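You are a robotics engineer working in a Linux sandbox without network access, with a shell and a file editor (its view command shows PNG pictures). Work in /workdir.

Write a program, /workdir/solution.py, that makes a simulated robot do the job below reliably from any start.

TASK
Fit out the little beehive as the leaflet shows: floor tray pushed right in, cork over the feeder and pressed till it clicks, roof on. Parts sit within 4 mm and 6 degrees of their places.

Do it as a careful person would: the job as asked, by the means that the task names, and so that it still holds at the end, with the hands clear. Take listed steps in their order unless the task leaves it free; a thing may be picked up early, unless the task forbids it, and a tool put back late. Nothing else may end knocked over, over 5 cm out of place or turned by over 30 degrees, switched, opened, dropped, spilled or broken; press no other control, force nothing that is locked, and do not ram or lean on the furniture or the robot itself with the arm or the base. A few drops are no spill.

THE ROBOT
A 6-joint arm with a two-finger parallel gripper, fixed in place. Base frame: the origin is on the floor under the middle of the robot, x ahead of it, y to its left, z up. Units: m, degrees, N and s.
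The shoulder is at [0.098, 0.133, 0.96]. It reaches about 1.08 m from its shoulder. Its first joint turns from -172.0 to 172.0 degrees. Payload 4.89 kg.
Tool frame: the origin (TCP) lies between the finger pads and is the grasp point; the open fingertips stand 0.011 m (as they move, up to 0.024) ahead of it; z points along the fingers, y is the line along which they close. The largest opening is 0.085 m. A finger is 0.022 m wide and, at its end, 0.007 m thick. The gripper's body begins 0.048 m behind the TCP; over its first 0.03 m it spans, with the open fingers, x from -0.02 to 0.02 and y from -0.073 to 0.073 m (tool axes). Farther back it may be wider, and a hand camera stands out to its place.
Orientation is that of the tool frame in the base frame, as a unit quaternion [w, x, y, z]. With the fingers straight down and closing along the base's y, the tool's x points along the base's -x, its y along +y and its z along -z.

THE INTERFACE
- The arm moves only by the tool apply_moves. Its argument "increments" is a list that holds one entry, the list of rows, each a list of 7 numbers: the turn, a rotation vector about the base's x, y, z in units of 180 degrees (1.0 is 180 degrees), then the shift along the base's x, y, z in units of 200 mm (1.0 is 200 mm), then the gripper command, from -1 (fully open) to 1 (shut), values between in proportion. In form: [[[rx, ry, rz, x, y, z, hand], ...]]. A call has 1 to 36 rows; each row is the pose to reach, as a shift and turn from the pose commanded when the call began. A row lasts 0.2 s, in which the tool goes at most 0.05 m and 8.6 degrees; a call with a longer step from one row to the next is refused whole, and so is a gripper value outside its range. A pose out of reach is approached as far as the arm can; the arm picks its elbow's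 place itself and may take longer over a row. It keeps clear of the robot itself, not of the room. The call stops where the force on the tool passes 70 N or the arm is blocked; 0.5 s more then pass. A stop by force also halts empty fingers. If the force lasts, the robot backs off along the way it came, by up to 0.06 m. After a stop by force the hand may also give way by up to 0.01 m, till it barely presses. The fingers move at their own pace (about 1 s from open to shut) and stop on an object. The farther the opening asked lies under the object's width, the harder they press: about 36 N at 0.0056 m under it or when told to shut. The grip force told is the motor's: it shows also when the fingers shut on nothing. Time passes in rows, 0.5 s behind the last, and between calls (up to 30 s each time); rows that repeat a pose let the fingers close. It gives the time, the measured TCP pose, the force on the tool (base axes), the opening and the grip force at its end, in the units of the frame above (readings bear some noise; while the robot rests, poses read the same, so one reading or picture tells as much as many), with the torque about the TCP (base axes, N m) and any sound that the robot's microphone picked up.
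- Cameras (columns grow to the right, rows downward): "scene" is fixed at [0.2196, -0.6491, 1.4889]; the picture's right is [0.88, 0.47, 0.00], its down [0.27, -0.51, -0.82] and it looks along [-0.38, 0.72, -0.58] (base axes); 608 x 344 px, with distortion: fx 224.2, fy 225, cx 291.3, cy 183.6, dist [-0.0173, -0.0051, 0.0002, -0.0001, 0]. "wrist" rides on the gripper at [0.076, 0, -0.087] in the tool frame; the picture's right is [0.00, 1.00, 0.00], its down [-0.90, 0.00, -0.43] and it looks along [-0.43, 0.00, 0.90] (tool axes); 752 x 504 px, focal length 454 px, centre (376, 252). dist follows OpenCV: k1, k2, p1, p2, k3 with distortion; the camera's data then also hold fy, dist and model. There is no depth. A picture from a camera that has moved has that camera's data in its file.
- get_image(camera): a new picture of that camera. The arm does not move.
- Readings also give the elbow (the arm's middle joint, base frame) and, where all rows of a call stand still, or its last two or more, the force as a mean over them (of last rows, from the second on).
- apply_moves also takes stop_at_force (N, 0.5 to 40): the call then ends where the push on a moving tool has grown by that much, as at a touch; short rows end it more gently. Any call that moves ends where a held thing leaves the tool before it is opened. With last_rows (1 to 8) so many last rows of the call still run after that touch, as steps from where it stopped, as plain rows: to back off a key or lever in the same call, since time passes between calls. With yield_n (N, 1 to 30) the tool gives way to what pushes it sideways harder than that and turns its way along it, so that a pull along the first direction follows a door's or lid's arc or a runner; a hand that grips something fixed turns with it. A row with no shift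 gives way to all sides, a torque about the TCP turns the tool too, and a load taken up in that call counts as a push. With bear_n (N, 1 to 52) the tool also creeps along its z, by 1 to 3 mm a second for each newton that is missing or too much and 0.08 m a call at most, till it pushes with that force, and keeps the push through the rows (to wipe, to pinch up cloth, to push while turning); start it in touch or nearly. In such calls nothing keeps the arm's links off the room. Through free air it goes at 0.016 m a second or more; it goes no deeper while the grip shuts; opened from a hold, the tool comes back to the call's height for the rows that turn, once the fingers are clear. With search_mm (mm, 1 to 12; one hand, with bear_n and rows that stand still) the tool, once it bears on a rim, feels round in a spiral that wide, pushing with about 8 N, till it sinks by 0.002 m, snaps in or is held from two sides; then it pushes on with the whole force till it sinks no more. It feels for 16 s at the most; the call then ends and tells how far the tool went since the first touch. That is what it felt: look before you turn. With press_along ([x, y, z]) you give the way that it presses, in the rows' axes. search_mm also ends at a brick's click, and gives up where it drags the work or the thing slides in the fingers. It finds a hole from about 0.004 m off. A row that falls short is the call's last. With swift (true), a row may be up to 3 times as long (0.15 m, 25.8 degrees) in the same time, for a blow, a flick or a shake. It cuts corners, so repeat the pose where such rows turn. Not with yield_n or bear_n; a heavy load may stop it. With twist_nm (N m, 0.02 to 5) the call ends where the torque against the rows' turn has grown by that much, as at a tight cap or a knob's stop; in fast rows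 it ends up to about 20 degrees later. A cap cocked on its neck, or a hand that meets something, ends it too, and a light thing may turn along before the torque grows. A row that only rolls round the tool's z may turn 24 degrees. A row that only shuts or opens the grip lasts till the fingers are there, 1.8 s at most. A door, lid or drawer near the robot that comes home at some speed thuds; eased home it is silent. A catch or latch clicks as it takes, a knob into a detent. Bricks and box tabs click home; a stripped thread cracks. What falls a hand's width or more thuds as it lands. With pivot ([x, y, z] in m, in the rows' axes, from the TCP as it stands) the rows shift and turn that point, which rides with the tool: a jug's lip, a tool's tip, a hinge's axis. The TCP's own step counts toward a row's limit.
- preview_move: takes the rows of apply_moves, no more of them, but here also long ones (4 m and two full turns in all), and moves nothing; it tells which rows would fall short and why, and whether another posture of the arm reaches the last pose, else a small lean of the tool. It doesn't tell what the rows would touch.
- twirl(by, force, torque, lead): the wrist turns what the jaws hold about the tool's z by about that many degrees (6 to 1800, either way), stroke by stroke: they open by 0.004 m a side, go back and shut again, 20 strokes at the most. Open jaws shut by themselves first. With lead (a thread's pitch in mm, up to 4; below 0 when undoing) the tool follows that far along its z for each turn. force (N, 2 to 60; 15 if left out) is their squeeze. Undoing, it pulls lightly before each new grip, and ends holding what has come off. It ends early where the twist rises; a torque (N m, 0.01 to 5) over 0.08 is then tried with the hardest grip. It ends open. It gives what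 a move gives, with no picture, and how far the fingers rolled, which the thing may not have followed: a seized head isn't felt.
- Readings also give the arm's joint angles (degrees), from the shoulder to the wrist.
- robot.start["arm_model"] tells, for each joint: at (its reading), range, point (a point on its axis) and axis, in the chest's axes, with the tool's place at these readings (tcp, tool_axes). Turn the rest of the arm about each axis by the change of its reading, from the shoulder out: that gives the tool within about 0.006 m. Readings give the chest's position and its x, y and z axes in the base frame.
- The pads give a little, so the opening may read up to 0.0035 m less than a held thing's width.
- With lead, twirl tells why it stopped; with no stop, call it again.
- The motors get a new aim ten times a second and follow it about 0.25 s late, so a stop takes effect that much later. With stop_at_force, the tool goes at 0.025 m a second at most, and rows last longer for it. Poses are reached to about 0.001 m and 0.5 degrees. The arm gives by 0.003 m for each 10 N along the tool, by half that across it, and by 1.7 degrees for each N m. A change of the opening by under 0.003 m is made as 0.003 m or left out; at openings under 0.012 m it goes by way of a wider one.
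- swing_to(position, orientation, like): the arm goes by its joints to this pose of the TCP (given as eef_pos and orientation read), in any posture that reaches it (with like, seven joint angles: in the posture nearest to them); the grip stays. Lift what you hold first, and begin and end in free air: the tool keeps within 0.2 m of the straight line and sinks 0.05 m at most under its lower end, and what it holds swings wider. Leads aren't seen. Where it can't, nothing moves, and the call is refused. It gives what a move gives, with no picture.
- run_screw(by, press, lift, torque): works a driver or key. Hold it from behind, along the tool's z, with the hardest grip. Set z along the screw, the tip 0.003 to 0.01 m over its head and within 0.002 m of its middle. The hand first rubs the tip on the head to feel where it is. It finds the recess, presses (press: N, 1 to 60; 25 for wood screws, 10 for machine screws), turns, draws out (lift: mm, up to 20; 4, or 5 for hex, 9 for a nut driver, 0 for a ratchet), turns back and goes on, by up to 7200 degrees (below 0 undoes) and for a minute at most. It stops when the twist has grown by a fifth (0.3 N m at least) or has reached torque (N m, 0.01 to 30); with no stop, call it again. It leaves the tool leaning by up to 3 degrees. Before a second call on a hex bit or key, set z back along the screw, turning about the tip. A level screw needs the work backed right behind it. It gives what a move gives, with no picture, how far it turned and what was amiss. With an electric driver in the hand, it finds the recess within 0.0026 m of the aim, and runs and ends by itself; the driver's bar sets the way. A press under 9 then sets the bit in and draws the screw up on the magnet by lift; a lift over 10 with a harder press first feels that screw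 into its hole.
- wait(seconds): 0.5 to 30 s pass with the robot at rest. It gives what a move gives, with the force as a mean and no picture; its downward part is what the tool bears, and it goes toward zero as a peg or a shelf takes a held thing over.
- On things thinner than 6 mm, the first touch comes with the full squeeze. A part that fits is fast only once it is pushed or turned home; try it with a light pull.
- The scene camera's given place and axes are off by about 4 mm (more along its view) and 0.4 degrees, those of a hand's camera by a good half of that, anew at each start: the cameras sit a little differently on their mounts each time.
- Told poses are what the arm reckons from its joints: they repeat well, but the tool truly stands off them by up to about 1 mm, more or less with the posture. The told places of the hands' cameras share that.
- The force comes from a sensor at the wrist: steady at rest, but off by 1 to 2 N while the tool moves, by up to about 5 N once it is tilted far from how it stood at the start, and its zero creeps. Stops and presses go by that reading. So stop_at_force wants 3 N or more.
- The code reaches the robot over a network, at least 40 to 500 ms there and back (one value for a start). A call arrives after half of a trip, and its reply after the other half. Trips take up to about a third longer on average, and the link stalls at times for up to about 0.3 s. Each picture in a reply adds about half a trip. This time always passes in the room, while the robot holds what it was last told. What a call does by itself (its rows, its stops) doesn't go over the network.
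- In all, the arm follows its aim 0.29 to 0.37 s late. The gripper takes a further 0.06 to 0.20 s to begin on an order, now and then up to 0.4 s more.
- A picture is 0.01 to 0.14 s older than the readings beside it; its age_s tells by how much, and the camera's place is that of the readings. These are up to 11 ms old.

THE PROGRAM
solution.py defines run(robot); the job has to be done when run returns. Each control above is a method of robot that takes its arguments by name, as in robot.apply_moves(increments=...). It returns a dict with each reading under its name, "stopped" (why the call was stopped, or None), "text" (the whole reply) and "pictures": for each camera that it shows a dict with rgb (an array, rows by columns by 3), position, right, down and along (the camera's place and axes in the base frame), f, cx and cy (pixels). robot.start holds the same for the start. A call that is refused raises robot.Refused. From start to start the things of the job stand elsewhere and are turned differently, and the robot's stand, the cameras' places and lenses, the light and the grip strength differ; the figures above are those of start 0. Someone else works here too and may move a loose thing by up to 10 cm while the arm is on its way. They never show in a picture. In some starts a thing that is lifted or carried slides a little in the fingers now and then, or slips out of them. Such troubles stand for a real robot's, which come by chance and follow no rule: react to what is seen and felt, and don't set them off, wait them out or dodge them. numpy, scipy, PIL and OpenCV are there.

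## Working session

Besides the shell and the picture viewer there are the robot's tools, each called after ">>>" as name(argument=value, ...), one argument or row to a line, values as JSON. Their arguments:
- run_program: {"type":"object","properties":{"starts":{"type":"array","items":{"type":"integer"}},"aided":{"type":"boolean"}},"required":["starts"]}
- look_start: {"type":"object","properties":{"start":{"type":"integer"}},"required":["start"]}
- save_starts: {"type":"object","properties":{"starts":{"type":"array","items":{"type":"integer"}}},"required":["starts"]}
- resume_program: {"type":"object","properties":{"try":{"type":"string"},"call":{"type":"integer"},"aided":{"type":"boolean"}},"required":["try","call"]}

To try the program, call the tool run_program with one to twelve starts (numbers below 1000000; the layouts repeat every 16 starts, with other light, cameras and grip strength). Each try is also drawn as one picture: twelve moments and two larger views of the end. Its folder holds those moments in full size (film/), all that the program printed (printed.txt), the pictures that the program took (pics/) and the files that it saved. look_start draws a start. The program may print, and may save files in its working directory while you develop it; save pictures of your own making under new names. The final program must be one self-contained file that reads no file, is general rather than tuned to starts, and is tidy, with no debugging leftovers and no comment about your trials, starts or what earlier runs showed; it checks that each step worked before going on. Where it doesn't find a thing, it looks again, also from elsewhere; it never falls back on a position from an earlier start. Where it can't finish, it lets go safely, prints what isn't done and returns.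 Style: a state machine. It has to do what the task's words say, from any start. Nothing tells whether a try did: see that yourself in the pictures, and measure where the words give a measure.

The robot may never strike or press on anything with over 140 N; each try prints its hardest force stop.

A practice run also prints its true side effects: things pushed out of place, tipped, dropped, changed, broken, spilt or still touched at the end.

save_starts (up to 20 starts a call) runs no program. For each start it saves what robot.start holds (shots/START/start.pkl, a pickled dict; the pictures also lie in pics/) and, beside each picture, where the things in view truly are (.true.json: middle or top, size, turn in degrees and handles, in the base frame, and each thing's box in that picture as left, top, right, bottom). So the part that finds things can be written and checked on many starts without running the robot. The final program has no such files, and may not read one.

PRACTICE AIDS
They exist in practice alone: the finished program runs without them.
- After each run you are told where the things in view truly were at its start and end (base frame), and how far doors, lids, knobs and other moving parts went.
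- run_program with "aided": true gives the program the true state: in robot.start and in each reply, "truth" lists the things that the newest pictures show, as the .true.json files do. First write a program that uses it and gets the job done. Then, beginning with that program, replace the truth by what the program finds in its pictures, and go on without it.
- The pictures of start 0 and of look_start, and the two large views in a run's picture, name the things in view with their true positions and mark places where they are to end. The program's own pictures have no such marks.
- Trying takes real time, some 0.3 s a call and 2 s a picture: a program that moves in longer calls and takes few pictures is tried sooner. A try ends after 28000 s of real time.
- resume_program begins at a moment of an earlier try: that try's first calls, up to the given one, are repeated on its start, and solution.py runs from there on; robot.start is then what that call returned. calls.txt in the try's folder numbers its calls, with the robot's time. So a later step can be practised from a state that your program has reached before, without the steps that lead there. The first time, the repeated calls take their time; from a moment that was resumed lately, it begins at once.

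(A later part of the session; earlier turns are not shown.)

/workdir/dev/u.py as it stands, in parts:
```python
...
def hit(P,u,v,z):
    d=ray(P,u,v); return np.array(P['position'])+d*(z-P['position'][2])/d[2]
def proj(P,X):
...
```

View /workdir/tmp/a.png

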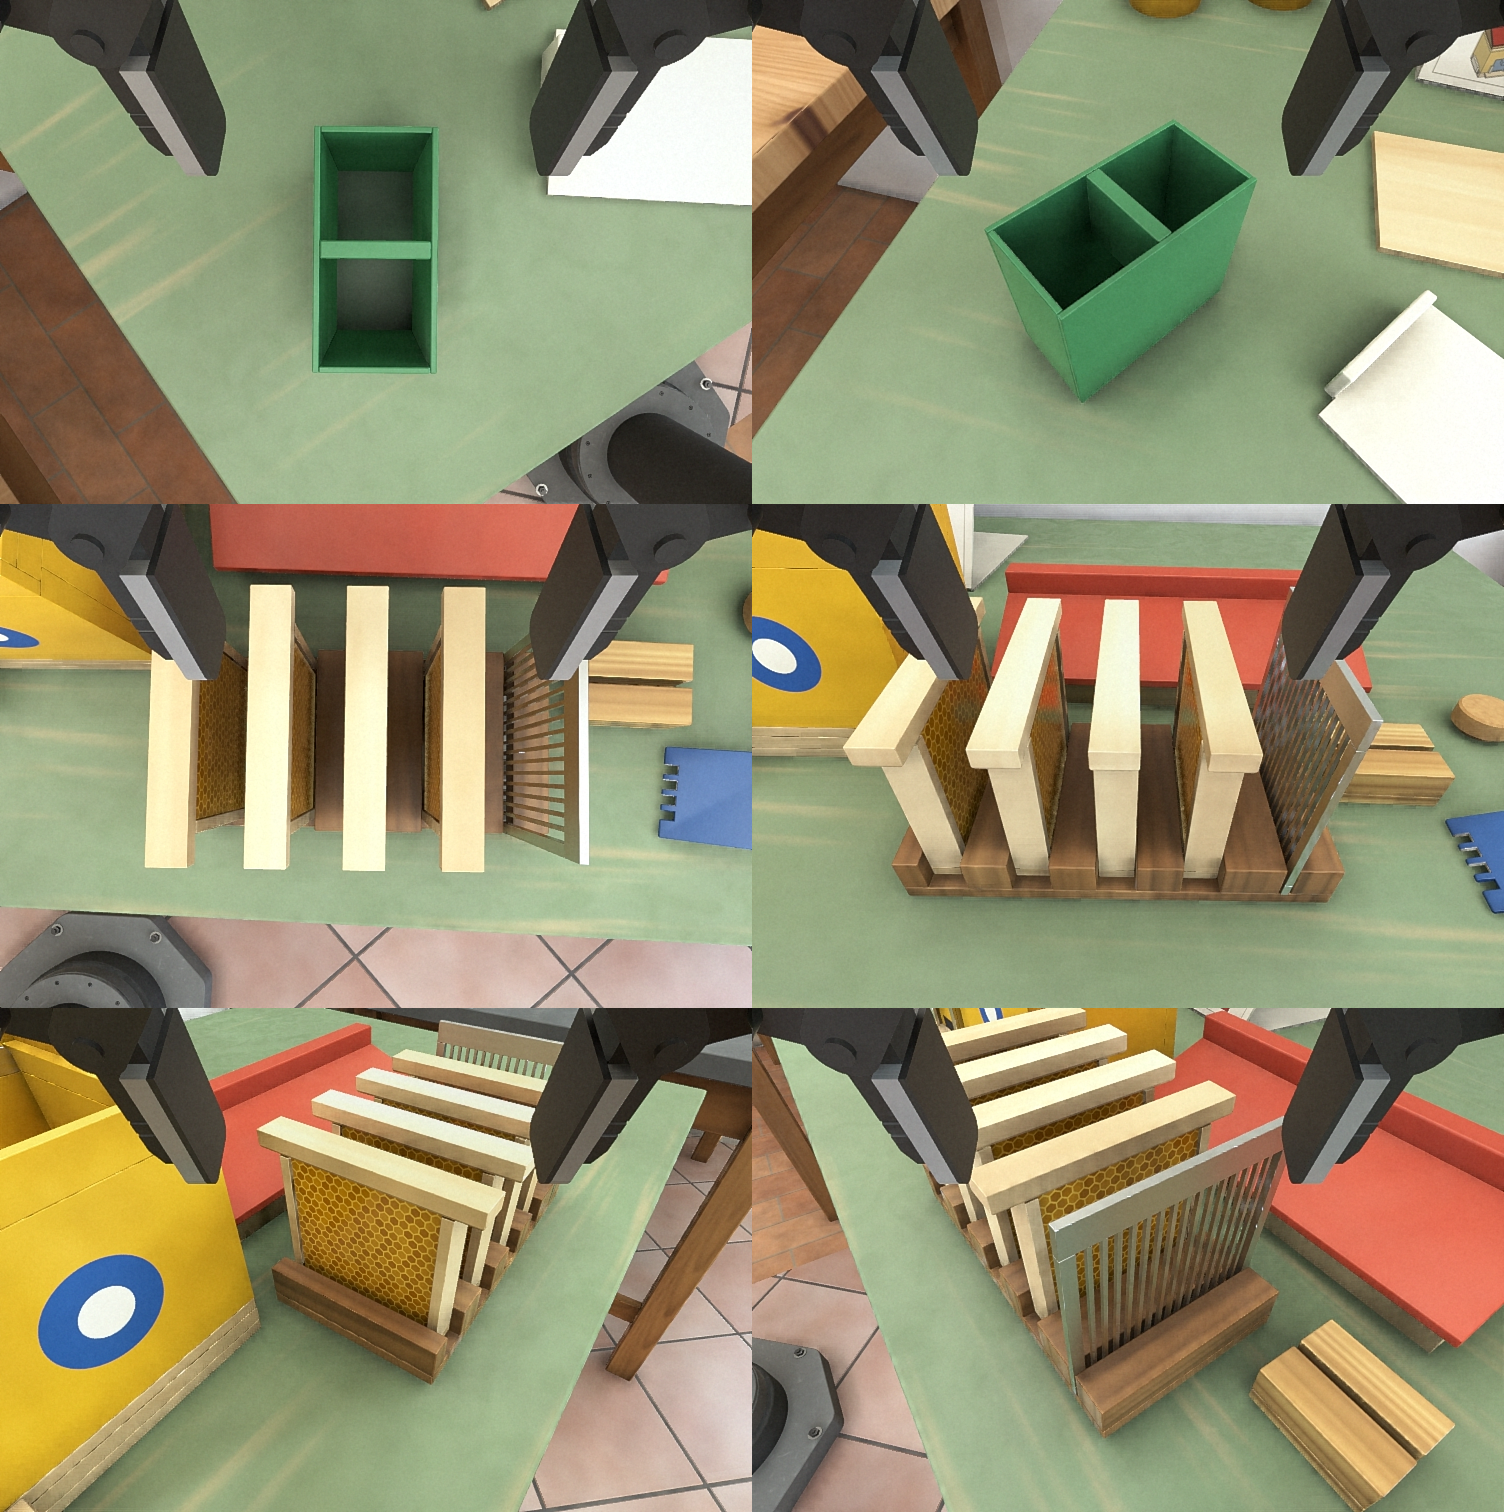

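View /workdir/tmp/o.png

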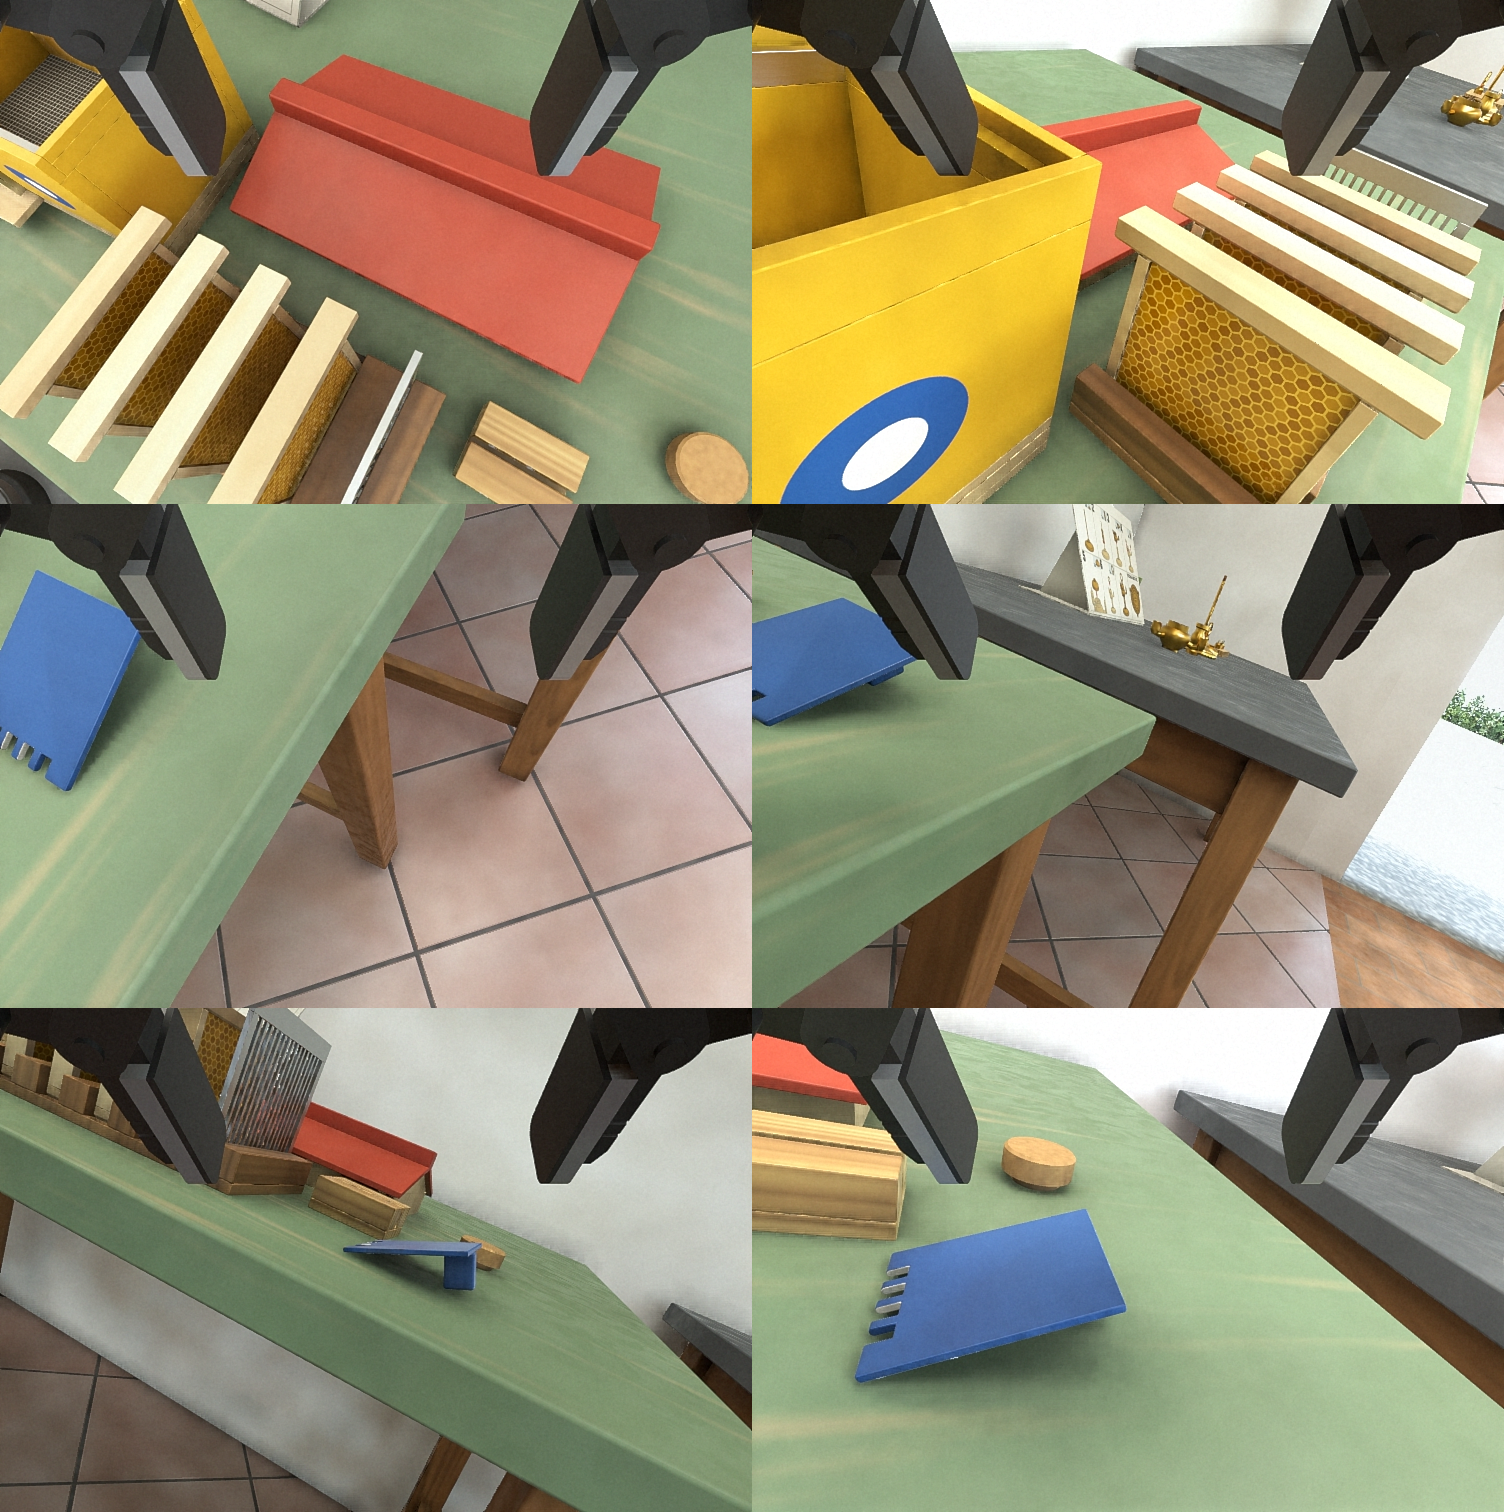

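```bash
cd /workdir
cat > dev/p1_geom.py <<'E'
"""Fits out the little beehive as its leaflet shows.

The hand camera finds each part by fitting its solid model to the edges in the pictures. A state machine then takes
the leaflet's steps in order; each one plans a grasp and a way, looks at the part in the hand, sets it in with force
stops, and checks the outcome by sight before the next begins.
"""
import itertools

import cv2
import numpy as np
from scipy.spatial import ConvexHull
from scipy.spatial.transform import Rotation

MM = 0.001
TABLE = 0.74
X, Y, Z = np.eye(3)


# ---------------------------------------------------------------- poses

def unit(v):
    return np.asarray(v, float) / np.linalg.norm(v)


def pose(p=(0, 0, 0), R=None):
    T = np.eye(4)
    T[:3, 3] = p
    if R is not None:
        T[:3, :3] = R
    return T


def shift(x=0.0, y=0.0, z=0.0):
    return pose((x, y, z))


def turn(axis, degrees):
    return pose(R=cv2.Rodrigues(unit(axis) * np.radians(degrees))[0])


def planar(x, y, yaw, z=TABLE):
    c, s = np.cos(np.radians(yaw)), np.sin(np.radians(yaw))
    return np.array([[c, -s, 0, x], [s, c, 0, y], [0, 0, 1, z], [0, 0, 0, 1.0]])


def twist(v):
    """The pose of a shift (first three) and a rotation vector (last three)."""
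    return pose(v[:3], cv2.Rodrigues(np.array(v[3:], float))[0])


def inv(T):
    return pose(-T[:3, :3].T @ T[:3, 3], T[:3, :3].T)


def move(T, points):
    return np.asarray(points) @ T[:3, :3].T + T[:3, 3]


def rotvec(R):
    return Rotation.from_matrix(R[:3, :3]).as_rotvec()


def yaw_of(T):
    return np.degrees(np.arctan2(T[1, 0], T[0, 0]))


def tilt_of(T):
    return np.degrees(np.arccos(np.clip(T[2, 2], -1, 1)))


def wrap(degrees):
    return (degrees + 180.0) % 360.0 - 180.0


def apart(A, B):
    """Distance and angle between two poses."""
    cos = (np.trace(A[:3, :3].T @ B[:3, :3]) - 1) / 2
    return np.linalg.norm(A[:3, 3] - B[:3, 3]), np.degrees(np.arccos(np.clip(cos, -1, 1)))


def blend(A, B, t):
    R = cv2.Rodrigues(rotvec(B[:3, :3] @ A[:3, :3].T) * t)[0] @ A[:3, :3]
    return pose(A[:3, 3] + (B[:3, 3] - A[:3, 3]) * t, R)


# ---------------------------------------------------------------- shapes

class Solid:
    """A convex piece of a thing, given by its corners in mm."""

    def __init__(self, corners, colour=None, drawn=True):
        self.corners = np.array(corners, float) * MM
        self.colour, self.drawn = colour, drawn
        hull = ConvexHull(self.corners)
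        self.planes = np.unique(np.round(hull.equations, 7) + 0.0, axis=0)
        on = np.abs(self.corners @ self.planes[:, :3].T + self.planes[:, 3]) < 1e-6
        self.faces = [self.corners[on[:, i]] for i in range(len(self.planes))]
        self.edges = []
        for i, j in itertools.combinations(range(len(self.planes)), 2):
            ends = self.corners[on[:, i] & on[:, j]]
            if len(ends) == 2:
                self.edges.append((ends[0], ends[1], self.planes[i, :3], self.planes[j, :3]))


def box(xs, ys, zs, colour=None, drawn=True):
    return Solid(list(itertools.product(xs, ys, zs)), colour, drawn)


def prism(outline, axis, ends, colour=None, drawn=True):
    return Solid([np.insert(np.array(p, float), axis, e) for p in outline for e in ends], colour, drawn)


def circle(x, y, radius, n=20):
    a = np.arange(n) * 2 * np.pi / n
    return np.stack([x + radius * np.cos(a), y + radius * np.sin(a)], 1)


def both(half):
    return -half, half


class Shape:
    """A thing made of solids, with points along its outer edges and on its faces."""

    def __init__(self, solids, spacing=5.0, marks=()):
        self.solids = solids
        self.corners = np.vstack([s.corners for s in solids])
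        self.low, self.high = self.corners.min(0), self.corners.max(0)
        self.middle = (self.low + self.high) / 2
        self.radius = np.linalg.norm(self.corners - self.middle, axis=1).max()
        self.planes = np.vstack([s.planes for s in solids])
        self.first = np.cumsum([0] + [len(s.planes) for s in solids[:-1]])
        rows = []
        for a, b, m, n in [e for s in solids if s.drawn for e in s.edges]:
            count = max(1, round(np.linalg.norm(b - a) / (spacing * MM)))
            rows += [np.r_[a + (b - a) * (i + 0.5) / count, unit(b - a), m, n] for i in range(count)]
        rows = np.array(rows)
        p, m, n = rows[:, :3], rows[:, 6:9], rows[:, 9:]
        rows = rows[(self.depth(p + MM * (0.3 * m - 0.2 * n)) > 0) & (self.depth(p + MM * (0.3 * n - 0.2 * m)) > 0)]
        for outline, normal in marks:
            outline = np.array(outline) * MM
            for a, b in zip(outline, np.roll(outline, -1, 0)):
                rows = np.vstack([rows, np.r_[(a + b) / 2, unit(b - a), normal, normal]])
        self.points, self.tangents, self.left, self.right = np.split(rows, 4, axis=1)
        self.sharp = (np.sum(self.left * self.right, 1) < 0.88) | np.all(self.left == self.right, 1)
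        self.skin, self.skin_normals, self.skin_colours = self._skin(spacing * 2 * MM)

    def _skin(self, spacing):
        rng = np.random.default_rng(0)
        points, normals, colours = [], [], []
        for solid in self.solids:
            for face, plane in zip(solid.faces, solid.planes):
                axes = np.linalg.svd(face - face.mean(0))[2][:2]
                flat = (face - face.mean(0)) @ axes.T
                tries = rng.uniform(flat.min(0), flat.max(0), (int(np.ptp(flat, axis=0).prod() / spacing ** 2 + 1), 2))
                p = face.mean(0) + 0.9 * tries @ axes
                p = p[(p @ solid.planes[:, :3].T + solid.planes[:, 3]).max(1) < 1e-6]
                p = p[self.depth(p + 0.3 * MM * plane[:3]) > 0]
                points += list(p)
                normals += [plane[:3]] * len(p)
                colours += [solid.colour or ""] * len(p)
        return np.array(points), np.array(normals), np.array(colours)

    def depth(self, points):
        """About how far the points lie outside the shape; below zero inside."""
        d = points @ self.planes[:, :3].T + self.planes[:, 3]
        return np.maximum.reduceat(d, self.first, axis=1).min(1)

    def hides(self, points, eye):
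        """Whether the shape stands between each point and the eye."""
        d0 = points @ self.planes[:, :3].T + self.planes[:, 3]
        rate = self.planes[:, :3] @ eye + self.planes[:, 3] - d0
        rate[np.abs(rate) < 1e-12] = 1e-12
        t = -d0 / rate
        enter = np.maximum.reduceat(np.where(rate < 0, t, 0.0), self.first, axis=1)
        leave = np.minimum.reduceat(np.where(rate > 0, t, 1.0), self.first, axis=1)
        return (np.maximum(enter, 0) < np.minimum(leave, 1)).any(1)
E
cat > dev/tools.py <<'E'
# development helpers (not part of the solution)
import pickle,glob,json,sys,os
from PIL import Image
def ld(f): return pickle.load(open(f,'rb'))
def grid(ims,n):
    h=max(i.shape[0] for i in ims);w=max(i.shape[1] for i in ims)
    ims=[np.pad(i,((0,h-i.shape[0]),(0,w-i.shape[1]),(0,0))) for i in ims]
    ims=list(ims)+[ims[0]*0]*((-len(ims))%n)
    return np.vstack([np.hstack(ims[i:i+n]) for i in range(0,len(ims),n)])
def sv(a,f='tmp/o.png'): Image.fromarray(np.ascontiguousarray(a)).save('/workdir/'+f)
np.set_printoptions(precision=4,suppress=True,linewidth=160)
def rect(view,T,xr,yr,res=0.25,tick=5):
    """picture rectified on the xy plane of T (mm ranges), with ticks"""
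    xs=np.arange(xr[0],xr[1],res);ys=np.arange(yr[1],yr[0],-res)
    P=np.stack(np.broadcast_arrays(xs[None,:],ys[:,None],0.),-1)*MM
    uv=view.project(move(T,P.reshape(-1,3)))[0].reshape(len(ys),len(xs),2).astype(np.float32)
    im=cv2.remap(view.rgb,uv[...,0],uv[...,1],cv2.INTER_CUBIC)
    for x in range(int(np.ceil(xr[0]/tick))*tick,int(xr[1]),tick):
        c=int(round((x-xr[0])/res)); big=x%(2*tick)==0
        for y in range(int(np.ceil(yr[0]/tick))*tick,int(yr[1]),tick):
            r=int(round((yr[1]-y)/res))
            if r<im.shape[0] and c<im.shape[1]: im[r,c]=(255,0,255)
        cv2.line(im,(c,0),(c,8 if big else 4),(255,0,255),1)
        if big: cv2.putText(im,str(x),(c-10,20),0,0.35,(255,0,255),1)
    for y in range(int(np.ceil(yr[0]/tick))*tick,int(yr[1]),tick):
        r=int(round((yr[1]-y)/res)); big=y%(2*tick)==0
        cv2.line(im,(0,r),(8 if big else 4,r),(255,0,255),1)
        if big: cv2.putText(im,str(y),(10,r+4),0,0.35,(255,0,255),1)
    return im
def draw(view,items,scale=1,crop=False,others=()):
    im=cv2.resize(view.rgb,None,fx=scale,fy=scale,interpolation=cv2.INTER_CUBIC); U=[]
    for sh,T in items:
        k=view.visible(sh,T,others)
        if not len(k): continue
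        uv,n,off,ok=view.edge_hits(sh,T,k,2.5); U.append(uv)
        for p,o,g in zip(uv,off,ok):
            q=(p+0.5)*scale-0.5
            cv2.circle(im,(int(q[0]*16),int(q[1]*16)),16,(0,255,0) if g and abs(o)<0.8 else (255,0,255),-1,cv2.LINE_AA,4)
    if crop and U:
        U=np.vstack(U)*scale; a=np.maximum(U.min(0)-15,0).astype(int); b=(U.max(0)+15).astype(int); im=im[a[1]:b[1],a[0]:b[0]]
    return im
E
cat > dev/p3_view.py <<'E'


# ---------------------------------------------------------------- pictures and edge fitting

class Mount:
    """How the hand camera truly sits, as a correction to its told place."""

    def __init__(self):
        self.error = np.zeros(6)


class View:
    """A picture of the hand camera."""

    def __init__(self, picture, tool, opening, mount):
        self.rgb, self.tool, self.opening, self.mount = picture["rgb"], tool, opening, mount
        axes = np.array([picture["right"], picture["down"], picture["along"]], float).T
        u, _, vt = np.linalg.svd(axes)
        self.told = pose(picture["position"], u @ vt)
        self.f = np.array([picture["f"], picture.get("fy", picture["f"])])
        self.centre = np.array([picture["cx"], picture["cy"]]) - 0.5
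        self.dist = np.array(picture.get("dist", np.zeros(5)), float)
        self.size = np.array(self.rgb.shape[1::-1])
        self.smooth = cv2.GaussianBlur(np.sqrt(self.rgb.astype(np.float32) + 8) * 16, (0, 0), 0.7)
        self.hand = self._hand_mask()

    @property
    def camera(self):
        return self.told @ twist(self.mount.error)

    def _hand_mask(self):
        mask = np.zeros(self.rgb.shape[:2], np.uint8)
        for corners in finger_outlines(self.opening):
            uv = self.project(move(self.tool, corners))[0]
            cv2.fillConvexPoly(mask, cv2.convexHull(uv.astype(np.int32)), 1)
        return cv2.dilate(mask, np.ones((9, 9), np.uint8)) > 0

    def project(self, points):
        """Pixels of points in the base frame, and whether they lie in the picture."""
        q = move(inv(self.camera), points)
        xy = q[..., :2] / np.maximum(q[..., 2:], 0.005)
        ahead = q[..., 2] > 0.02
        if self.dist.any():
            k1, k2, p1, p2, k3 = self.dist
            x, y = xy[..., 0], xy[..., 1]
            r = np.minimum(x * x + y * y, 2.0)
            xy = xy * (1 + r * (k1 + r * (k2 + r * k3)))[..., None] + np.stack(
                [2 * p1 * x * y + p2 * (r + 2 * x * x), p1 * (r + 2 * y * y) + 2 * p2 * x * y], -1)
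        uv = xy * self.f + self.centre
        return uv, ahead & (uv > 3).all(-1) & (uv < self.size - 4).all(-1)

    def pixels(self, points):
        """Rows and columns of points, and whether the camera can see them past the fingers."""
        uv, inside = self.project(points)
        col = np.clip(uv[..., 0] + 0.5, 0, self.size[0] - 1).astype(int)
        row = np.clip(uv[..., 1] + 0.5, 0, self.size[1] - 1).astype(int)
        return row, col, inside & ~self.hand[row, col]

    def on_level(self, uv, z):
        """Where the rays through these pixels meet the level z."""
        K = np.array([[self.f[0], 0, self.centre[0]], [0, self.f[1], self.centre[1]], [0, 0, 1]])
        xy = cv2.undistortPoints(np.array(uv, float).reshape(-1, 1, 2), K, self.dist).reshape(-1, 2)
        C = self.camera
        rays = np.c_[xy, np.ones(len(xy))] @ C[:3, :3].T
        return C[:3, 3] + rays * ((z - C[2, 3]) / np.minimum(rays[:, 2], -1e-3))[:, None]

    def unhidden(self, points, things):
        clear = np.ones(len(points), bool)
        for shape, T in things:
            back = inv(T)
            clear &= ~shape.hides(move(back, points), move(back, self.camera[:3, 3]))
        return clear

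    def visible(self, shape, T, others=(), past_hand=False):
        """Indices of the shape's edge points that show in this picture."""
        sight = move(inv(T), self.camera[:3, 3]) - shape.points
        sight /= np.linalg.norm(sight, axis=1, keepdims=True)
        a, b = np.sum(sight * shape.left, 1), np.sum(sight * shape.right, 1)
        points = move(T, shape.points)
        seen = self.project(points)[1] if past_hand else self.pixels(points)[2]
        seen &= np.where(shape.sharp, np.maximum(a, b) > 0.05, a * b < 0)
        k = np.flatnonzero(seen & (np.abs(np.sum(sight * shape.tangents, 1)) < 0.97))
        lifted = move(T, shape.points[k] + 0.2 * MM * (shape.left[k] + shape.right[k]))
        return k[self.unhidden(lifted, [(shape, T), *others])]

    def edge_hits(self, shape, T, k, reach):
        """For edge points: their pixels, normals, the offsets to the likeliest picture edge, and which have one."""
        uv = self.project(move(T, shape.points[k]))[0]
        along = self.project(move(T, shape.points[k] + 0.2 * MM * shape.tangents[k]))[0] - uv
        along /= np.linalg.norm(along, axis=1, keepdims=True) + 1e-9
        normal = np.stack([-along[:, 1], along[:, 0]], 1)
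        steps = np.arange(-np.ceil(reach) - 1, np.ceil(reach) + 1.1, 0.5)
        spots = uv[:, None] + steps[None, :, None] * normal[:, None]
        profile = 0
        for side in (-2, -1, 0, 1, 2):
            at = (spots + side * along[:, None]).astype(np.float32)
            profile = profile + cv2.remap(self.smooth, at[..., 0], at[..., 1], cv2.INTER_LINEAR) / 5
        slope = np.linalg.norm(profile[:, 2:] - profile[:, :-2], axis=2)
        before, peak, after = slope[:, :-2], slope[:, 1:-1], slope[:, 2:]
        offsets = steps[2:-2] + 0.25 * (before - after) / np.minimum(before - 2 * peak + after, -1e-6)
        is_peak = (peak >= before) & (peak > after) & (peak > 3.5)
        merit = np.where(is_peak, np.sqrt(np.minimum(peak, 40)) * np.exp(-(offsets / reach) ** 2), 0)
        best = merit.argmax(1)
        rows = np.arange(len(k))
        return uv, normal, offsets[rows, best], merit[rows, best] > 0.5

    def equations(self, shape, T, k, reach):
        """Weighted least-squares rows that draw the edges onto the picture's: by the thing's twist, by the mount's."""
        _, normal, offset, found = self.edge_hits(shape, T, k, reach)
        p, normal, offset = shape.points[k][found], normal[found], offset[found]
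        to_camera = inv(self.camera) @ T
        q = move(to_camera, p)
        n = normal * self.f / q[:, 2:]
        pull = np.c_[n, -np.sum(n * q[:, :2], 1) / q[:, 2]]
        local = pull @ to_camera[:3, :3]
        weight = 1 / np.sqrt(1 + (offset / (0.25 * reach)) ** 2)
        by_thing = np.c_[local, np.cross(p, local)] * weight[:, None]
        by_mount = -np.c_[pull, np.cross(q, pull)] * weight[:, None]
        return by_thing, by_mount, offset * weight


ON_TABLE = (50, 50, 0.02, 0.01, 0.01, 30)
FREE = (20, 20, 20, 20, 20, 20)


def spread(sigmas):
    """A pose's uncertainty, from mm and degrees to m and radians."""
    return np.array(sigmas, float) * np.r_[[MM] * 3, [np.pi / 180] * 3]


def fit(views, shape, T, sigmas=ON_TABLE, others=(), reaches=(6, 4, 3, 2, 2, 1.5, 1.5), about=None, prior=None):
    """Draws the pose T onto the pictures' edges; sigmas tell how far it may stray from the prior, in its own axes."""
    pivot = shift(*(np.zeros(3) if about is None else about))
    carry = np.eye(6)
    carry[:3, 3:] = np.cross(pivot[:3, 3], np.eye(3)).T
    prior = T if prior is None else prior
    stiff = np.diag(1 / spread(sigmas) ** 2)
    for i, reach in enumerate(reaches):
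        if i % 3 == 0:
            seen = [(v, k) for v in views for k in [v.visible(shape, T, others)] if len(k)]
        off = inv(prior @ pivot) @ T @ pivot
        H, g = stiff.copy(), -stiff @ np.r_[off[:3, 3], rotvec(off)]
        for view, k in seen:
            J, _, r = view.equations(shape, T, k, reach)
            J = J @ carry
            H += J.T @ J
            g += J.T @ r
        T = T @ pivot @ twist(np.linalg.solve(H, g)) @ inv(pivot)
    return T


def edge_match(views, shape, T, others=()):
    """The share of the shape's visible edge points that lie on a picture edge, and their number."""
    good = total = 0
    for view in views:
        k = view.visible(shape, T, others)
        if len(k):
            _, _, offset, found = view.edge_hits(shape, T, k, 2.0)
            good += np.sum(found * np.exp(-(offset / 1.1) ** 2))
            total += len(k)
    return good / max(total, 1), total


def calibrate(mount, views, things, fixed=()):
    """Fits the camera's mount together with the poses of things ([shape, pose, sigmas]) seen from several sides."""
    size = 6 + 6 * len(things)
    stiff = 1 / np.concatenate([spread((3, 3, 3, 0.4, 0.4, 0.4))] + [spread(t[2]) for t in things]) ** 2
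    for reach in (8, 6, 4, 3, 3, 2, 2, 1.5, 1.5, 1.5):
        H, g = np.diag(stiff), np.zeros(size)
        g[:6] = -stiff[:6] * mount.error
        for view in views:
            for i, (shape, T, _) in enumerate(things):
                k = view.visible(shape, T, [t[:2] for t in things if t[0] is not shape])
                if len(k):
                    by_thing, by_mount, r = view.equations(shape, T, k, reach)
                    J, at = np.c_[by_mount, by_thing], np.r_[0:6, 6 + 6 * i:12 + 6 * i]
                    H[np.ix_(at, at)] += J.T @ J
                    g[at] += J.T @ r
            for shape, T in fixed:
                T = view.tool @ T
                _, J, r = view.equations(shape, T, view.visible(shape, T, past_hand=True), 2 * reach)
                H[:6, :6] += J.T @ J
                g[:6] += J.T @ r
        step = np.linalg.solve(H, g)
        mount.error = mount.error + step[:6]
        for i, thing in enumerate(things):
            thing[1] = thing[1] @ twist(step[6 + 6 * i:12 + 6 * i])
E
cat > dev/p2_parts.py <<'E'


def tip_ahead(opening):
    """How far the fingertips stand ahead of the TCP."""
    return 0.011 + np.sqrt(0.0575 ** 2 - (opening / 2 - 0.0055) ** 2) - 0.044


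def finger_outlines(opening):
    """Corners of convex pieces that cover the fingers, in the tool frame."""
    y, z = opening / 2 / MM, tip_ahead(opening) / MM
    pieces = []
    for s in (-1, 1):
        pieces.append([(x, s * (y + d), z + e) for x in both(11.5) for d, e in ((0, 0), (8, 0), (0, -38), (15, -20), (17, -38))])
        pieces.append([(x, s * (y + d), z + e) for x in both(14) for d, e in ((3, -38), (20, -32), (34, -44), (34, -56), (3, -56))])
        pieces.append([(x, s * a, e) for x in both(20) for a, e in ((y + 2, z - 42), (y + 14, z - 42), (y + 14, z - 56), (6, -75), (20, -75))])
    return [np.array(p) * MM for p in pieces]

HIVE = Shape([box(both(122), (-68, -62), (0, 146)), box(both(122), (62, 68), (0, 146)),
              box((-122, -116), both(62), (0, 146)), box((116, 122), both(62), (0, 146)),
              box(both(116), both(62), (0, 120), drawn=False)])
E
cat > dev/ld.py <<'E'
import glob
for _f in sorted(glob.glob('/workdir/dev/p[0-9]_*.py'))+['/workdir/dev/tools.py']: exec(compile(open(_f).read(),_f,'exec'))
def oldviews(run,mount):
    V=[]
    for f in sorted(glob.glob(f'/workdir/runs/{run}/v_*.pkl')):
        d=ld(f); v=View(d['pic'],pose(d['p'],d['R']),d['opening'],mount); v.truth=d['truth']; v.name=f.split('/')[-1][2:-4]; V.append(v)
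    return V
E
cat > tmp/c.py <<'E'
exec(open('/workdir/dev/ld.py').read())
m=Mount(); V=oldviews('005_start1',m)
T=planar(0.69,0.246,-42)@shift(0,0.015,0)
th=[[HIVE,T,(50,50,3,.01,.01,30)]]
for it in range(2):
    calibrate(m,V[:7],th); print(m.error/spread([1]*6),th[0][1][:3,3],yaw_of(th[0][1]),[round(edge_match([v],HIVE,th[0][1])[0],2) for v in V[:11]])
T=th[0][1]
pickle.dump((m.error,T),open('tmp/cal5.pkl','wb'))
ims=[]
for i in (0,1,3,6):
    im=draw(V[i],[(HIVE,T)]); im[V[i].hand]=im[V[i].hand]//2+np.array([0,60,100],np.uint8); ims.append(im)
sv(grid(ims,2))
E
python3 tmp/c.py
```

```text
[ 0.3944 -1.9748 -3.7775 -0.0354  0.0003 -0.0826] [0.6998 0.2571 0.7399] -42.341311669494495 [np.float64(0.95), np.float64(0.95), np.float64(0.95), np.float64(0.91), np.float64(0.9), np.float64(0.92), np.float64(0.43), np.float64(0.03), np.float64(0.07), np.float64(0.36), np.float64(0.34)]
[ 0.4003 -1.9922 -3.7932 -0.0387 -0.0013 -0.0839] [0.6997 0.2571 0.74  ] -42.34015996628794 [np.float64(0.95), np.float64(0.95), np.float64(0.95), np.float64(0.92), np.float64(0.9), np.float64(0.92), np.float64(0.49), np.float64(0.03), np.float64(0.07), np.float64(0.38), np.float64(0.34)]
```

View /workdir/tmp/o.png

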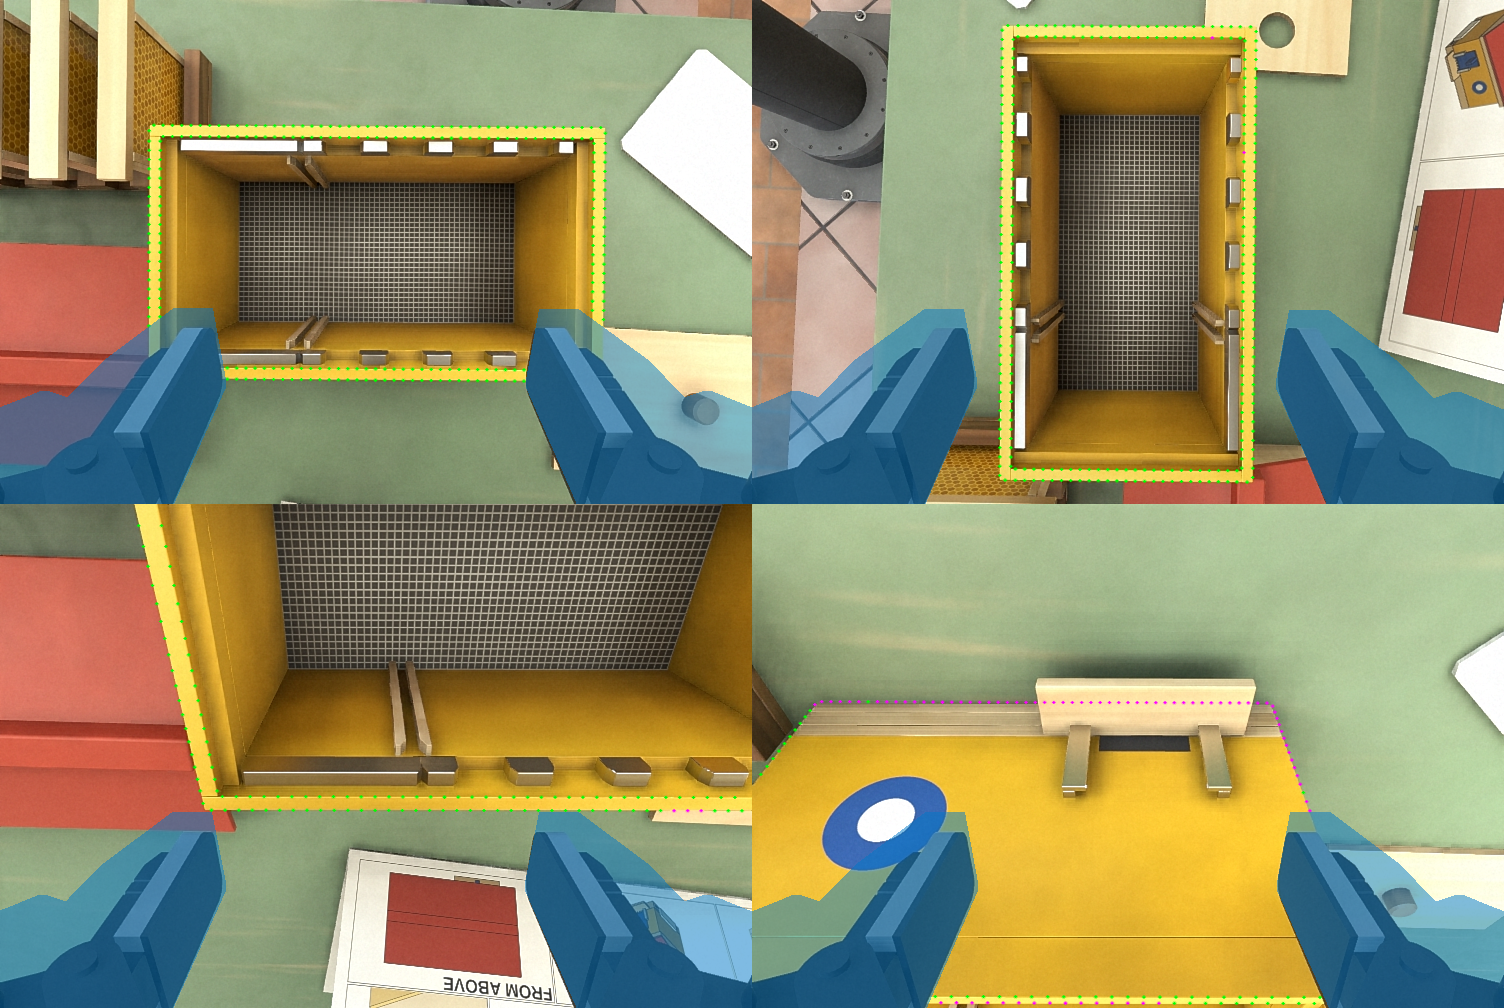

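```bash
cd /workdir; cat > tmp/c.py <<'E'
exec(open('/workdir/dev/ld.py').read())
m=Mount(); V=oldviews('005_start1',m)
m.error,T=ld('tmp/cal5.pkl')
T6=fit([V[6]],HIVE,T,(2,2,2,.1,.1,.3)); print(inv(T)@T6, edge_match([V[6]],HIVE,T6))
Ts={}
for i in (7,8,9,10):
    best=max((fit([V[i]],HIVE,planar(0.696,0.253,-43+a)@shift(dx,0.015+dy,0),(3,3,1,.05,.05,2)) for a in(-.4,0,.4) for dx in(-.001,0,.001) for dy in (-.001,0,.001)),key=lambda t:edge_match([V[i]],HIVE,t)[0])
    Ts[i]=best; print(i,best[:3,3],yaw_of(best),edge_match([V[i]],HIVE,best))
Ts[6]=T6
pickle.dump(Ts,open('tmp/Ts5.pkl','wb'))
FR=pose(R=np.array([X,Z,-Y]).T); EN=pose(R=np.array([-Y,Z,-X]).T)
a=rect(V[6],T6@shift(0,-0.068,0)@FR,(-125,125),(-5,150),1/3)
b=rect(V[9],Ts[9]@shift(-0.122,0,0)@EN,(-80,100),(-10,60),1/4)
c=rect(V[2],T@shift(0,0.056,0)@FR,(-125,125),(10,150),1/3)
d=rect(V[3],T@shift(0,0.056,0)@FR,(-125,125),(10,150),1/3)
sv(grid([a,b,c,d],2))
E
python3 tmp/c.py
```

```text
[[ 1.     -0.0017 -0.001   0.0002]
 [ 0.0017  1.     -0.0011  0.0007]
 [ 0.001   0.0011  1.      0.0002]
 [ 0.      0.      0.      1.    ]] (np.float64(0.6813493877291023), 125)
7 [0.7071 0.2649 0.7399] -42.42815508990314 (np.float64(0.7143009892946026), 86)
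8 [0.7074 0.2662 0.7397] -42.54390927294115 (np.float64(0.6848503448929542), 92)
9 [0.7068 0.2646 0.7404] -42.714107523960834 (np.float64(0.9357891034072789), 56)
10 [0.7064 0.2647 0.7405] -42.80642767769917 (np.float64(0.8335358116130238), 100)
```

View /workdir/tmp/o.png

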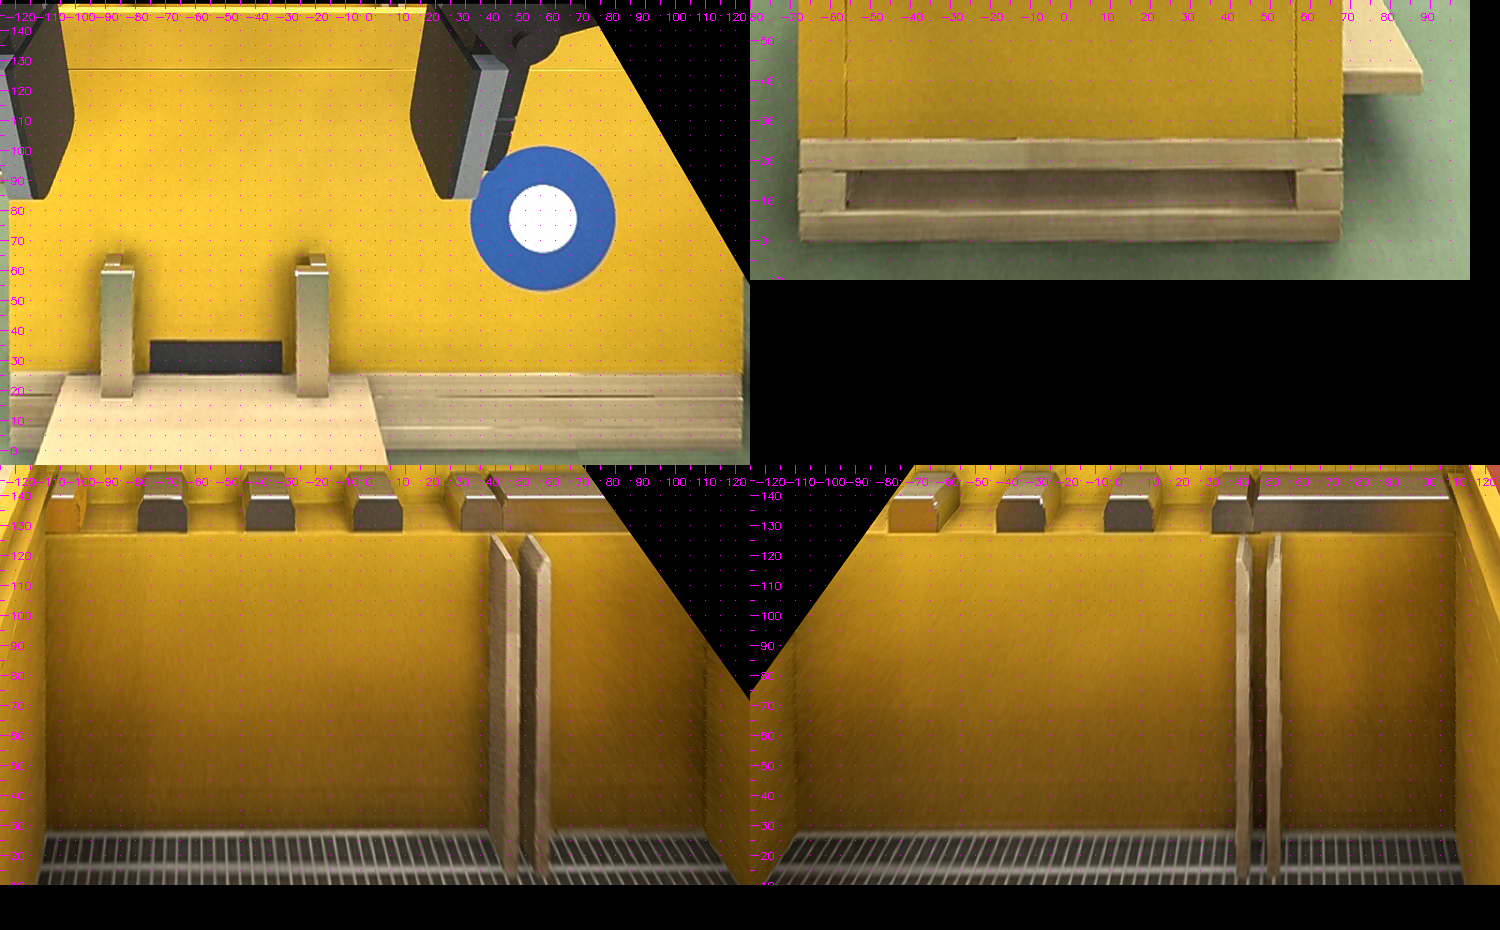

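```bash
cd /workdir; cat > dev/dimfit.py <<'E'
def dimfit(make,par,obs,free=None,iters=3,steps=(1.0,0.5,0.25),sig=(3,3,.7,.2,.2,3)):
    """obs: list of [view,T]; each view's pose refitted separately. coordinate search on the params"""
    par=dict(par); free=free or list(par); T0=[o[1] for o in obs]
    def score(p):
        sh=make(**p); g=n=0
        for v,T in obs:
            k=v.visible(sh,T)
            if len(k):
                _,_,o,f=v.edge_hits(sh,T,k,3.0); g+=np.sum(f*np.exp(-(o/1.5)**2)); n+=len(k)
        return g/max(n,1)
    for st in steps:
        for it in range(iters):
            sh=make(**par)
            for o,t0 in zip(obs,T0): o[1]=fit([o[0]],sh,o[1],sig,prior=t0)
            cur=score(par); ch=False
            for k in free:
                for d in (st,-st,2*st,-2*st):
                    p=dict(par); p[k]+=d
                    try: s=score(p)
                    except Exception: continue
                    if s>cur+1e-4: par,cur,ch=p,s,True; break
            if not ch: break
    print(round(cur,3),par); return par,make(**par)
def coarse(v,sh,T,r=0.003,a=1.0,sig=(3,3,.7,.2,.2,3)):
    return max((fit([v],sh,T@shift(dx,dy,0)@turn(Z,da),sig) for da in(-a,0,a) for dx in(-r,0,r) for dy in (-r,0,r)),key=lambda t:edge_match([v],sh,t)[0])
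E
cat > tmp/c.py <<'E'
exec(open('/workdir/dev/ld.py').read()); exec(open('/workdir/dev/dimfit.py').read())
m=Mount(); V=oldviews('005_start1',m)
m.error,T=ld('tmp/cal5.pkl'); Ts=ld('tmp/Ts5.pkl')
ims=[]
def show(sh,obs,sc=1.5):
    for v,T in obs: ims.append(draw(v,[(sh,T)],sc,True))
def tray(t=3,x0=-105,xl=-97,wl=45,ch=4,w=55,x1=105,h=28):
    return Shape([prism([(xl,-w),(x1-ch,-w),(x1,-w+ch),(x1,w-ch),(x1-ch,w),(xl,w)],2,(0,t)),box((x0,xl),both(wl),(0,h))],3)
T0=planar(0.418,0.422,-82); obs=[[V[i],coarse(V[i],tray(),T0)] for i in (11,12)]
p,sh=dimfit(tray,dict(t=3,x0=-105,xl=-97,wl=45,ch=4,w=55,h=28),obs); show(sh,obs[1:],1.2)
def feeder(a=27.5,b=54.5,h=104,t=3,d=4,hd=104):
    return Shape([box((-a,-a+t),both(b),(0,h)),box((a-t,a),both(b),(0,h)),box(both(a-t),(-b,-b+t),(0,h)),box(both(a-t),(b-t,b),(0,h)),box(both(a-t),both(d),(3,hd)),box(both(a-t),both(b-t),(0,3),drawn=False)],4)
T0=planar(0.292,0.615,101); obs=[[V[i],coarse(V[i],feeder(),T0)] for i in (13,14)]
p,sh=dimfit(feeder,dict(a=27.5,b=54.5,h=104,t=3,d=4,hd=104),obs); show(sh,obs[1:])
def crown(a=115,b=61,t=6,hx=80,hy=0,hr=15,kr=11,kx=0,kh=22):
    return Shape([box(both(a),both(b),(0,t)),prism(circle(kx,0,kr),2,(t,kh))],4,[(np.c_[circle(hx,hy,hr),[t]*20],Z)])
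T0=planar(0.587,0.533,-45); obs=[[V[i],coarse(V[i],crown(),T0)] for i in (15,16)]
p,sh=dimfit(crown,dict(a=115,b=61,t=6,hx=80,hy=0,hr=15,kr=11,kx=0,kh=22),obs); show(sh,obs[1:],1.2)
def frame(a=9,b=61,tb=10,w=7,s=53,st=6):
    return Shape([box(both(a),both(b),(100-tb,100)),box(both(w),(-s,-s+st),(0,100-tb)),box(both(w),(s-st,s),(0,100-tb)),box(both(w-3),both(s-st),(0,100-tb),drawn=False)],3)
obs=[[V[19],coarse(V[19],frame(),planar(0.75,0.067,-43,0.748))],[V[18],coarse(V[18],frame(),planar(0.811,0.01,-43,0.748))],[V[22],coarse(V[22],frame(),planar(0.75,0.067,-43,0.748))]]
p,sh=dimfit(frame,dict(a=9,b=61,tb=10,w=7,s=53,st=6),obs,sig=(3,3,.7,.2,2,3)); show(sh,obs[2:],1.2)
def roof(a=138,b=88,ez=20,t=4,rz=58,rw=9,ra=138,h=76):
    return Shape([prism([(-b,ez),(-b,ez-t),(b,ez-t),(b,ez),(0,rz+4)],0,both(a)),box(both(ra),both(rw),(50,h))],5)
T0=planar(0.972,0.12,-44); obs=[[V[i],coarse(V[i],roof(),T0)] for i in (21,)]
show(roof(),[[V[21],T0],[V[25],T0]],1.2)
sv(grid(ims,3))
E
time python3 tmp/c.py
```

```text
0.925 {'t': 3, 'x0': -104.5, 'xl': -98.0, 'wl': 40.0, 'ch': 5.25, 'w': 55, 'h': 28.25}
0.909 {'a': 27.5, 'b': 54.5, 'h': 104, 't': 3, 'd': 4, 'hd': 104}
0.933 {'a': 115, 'b': 61, 't': 6, 'hx': 80.75, 'hy': 0, 'hr': 15.25, 'kr': 9.0, 'kx': 0, 'kh': 22.75}
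0.731 {'a': 9, 'b': 59.75, 'tb': 8.25, 'w': 7.5, 's': 53, 'st': 6}
real	0m12.568s
user	0m12.616s
sys	0m0.144s
```

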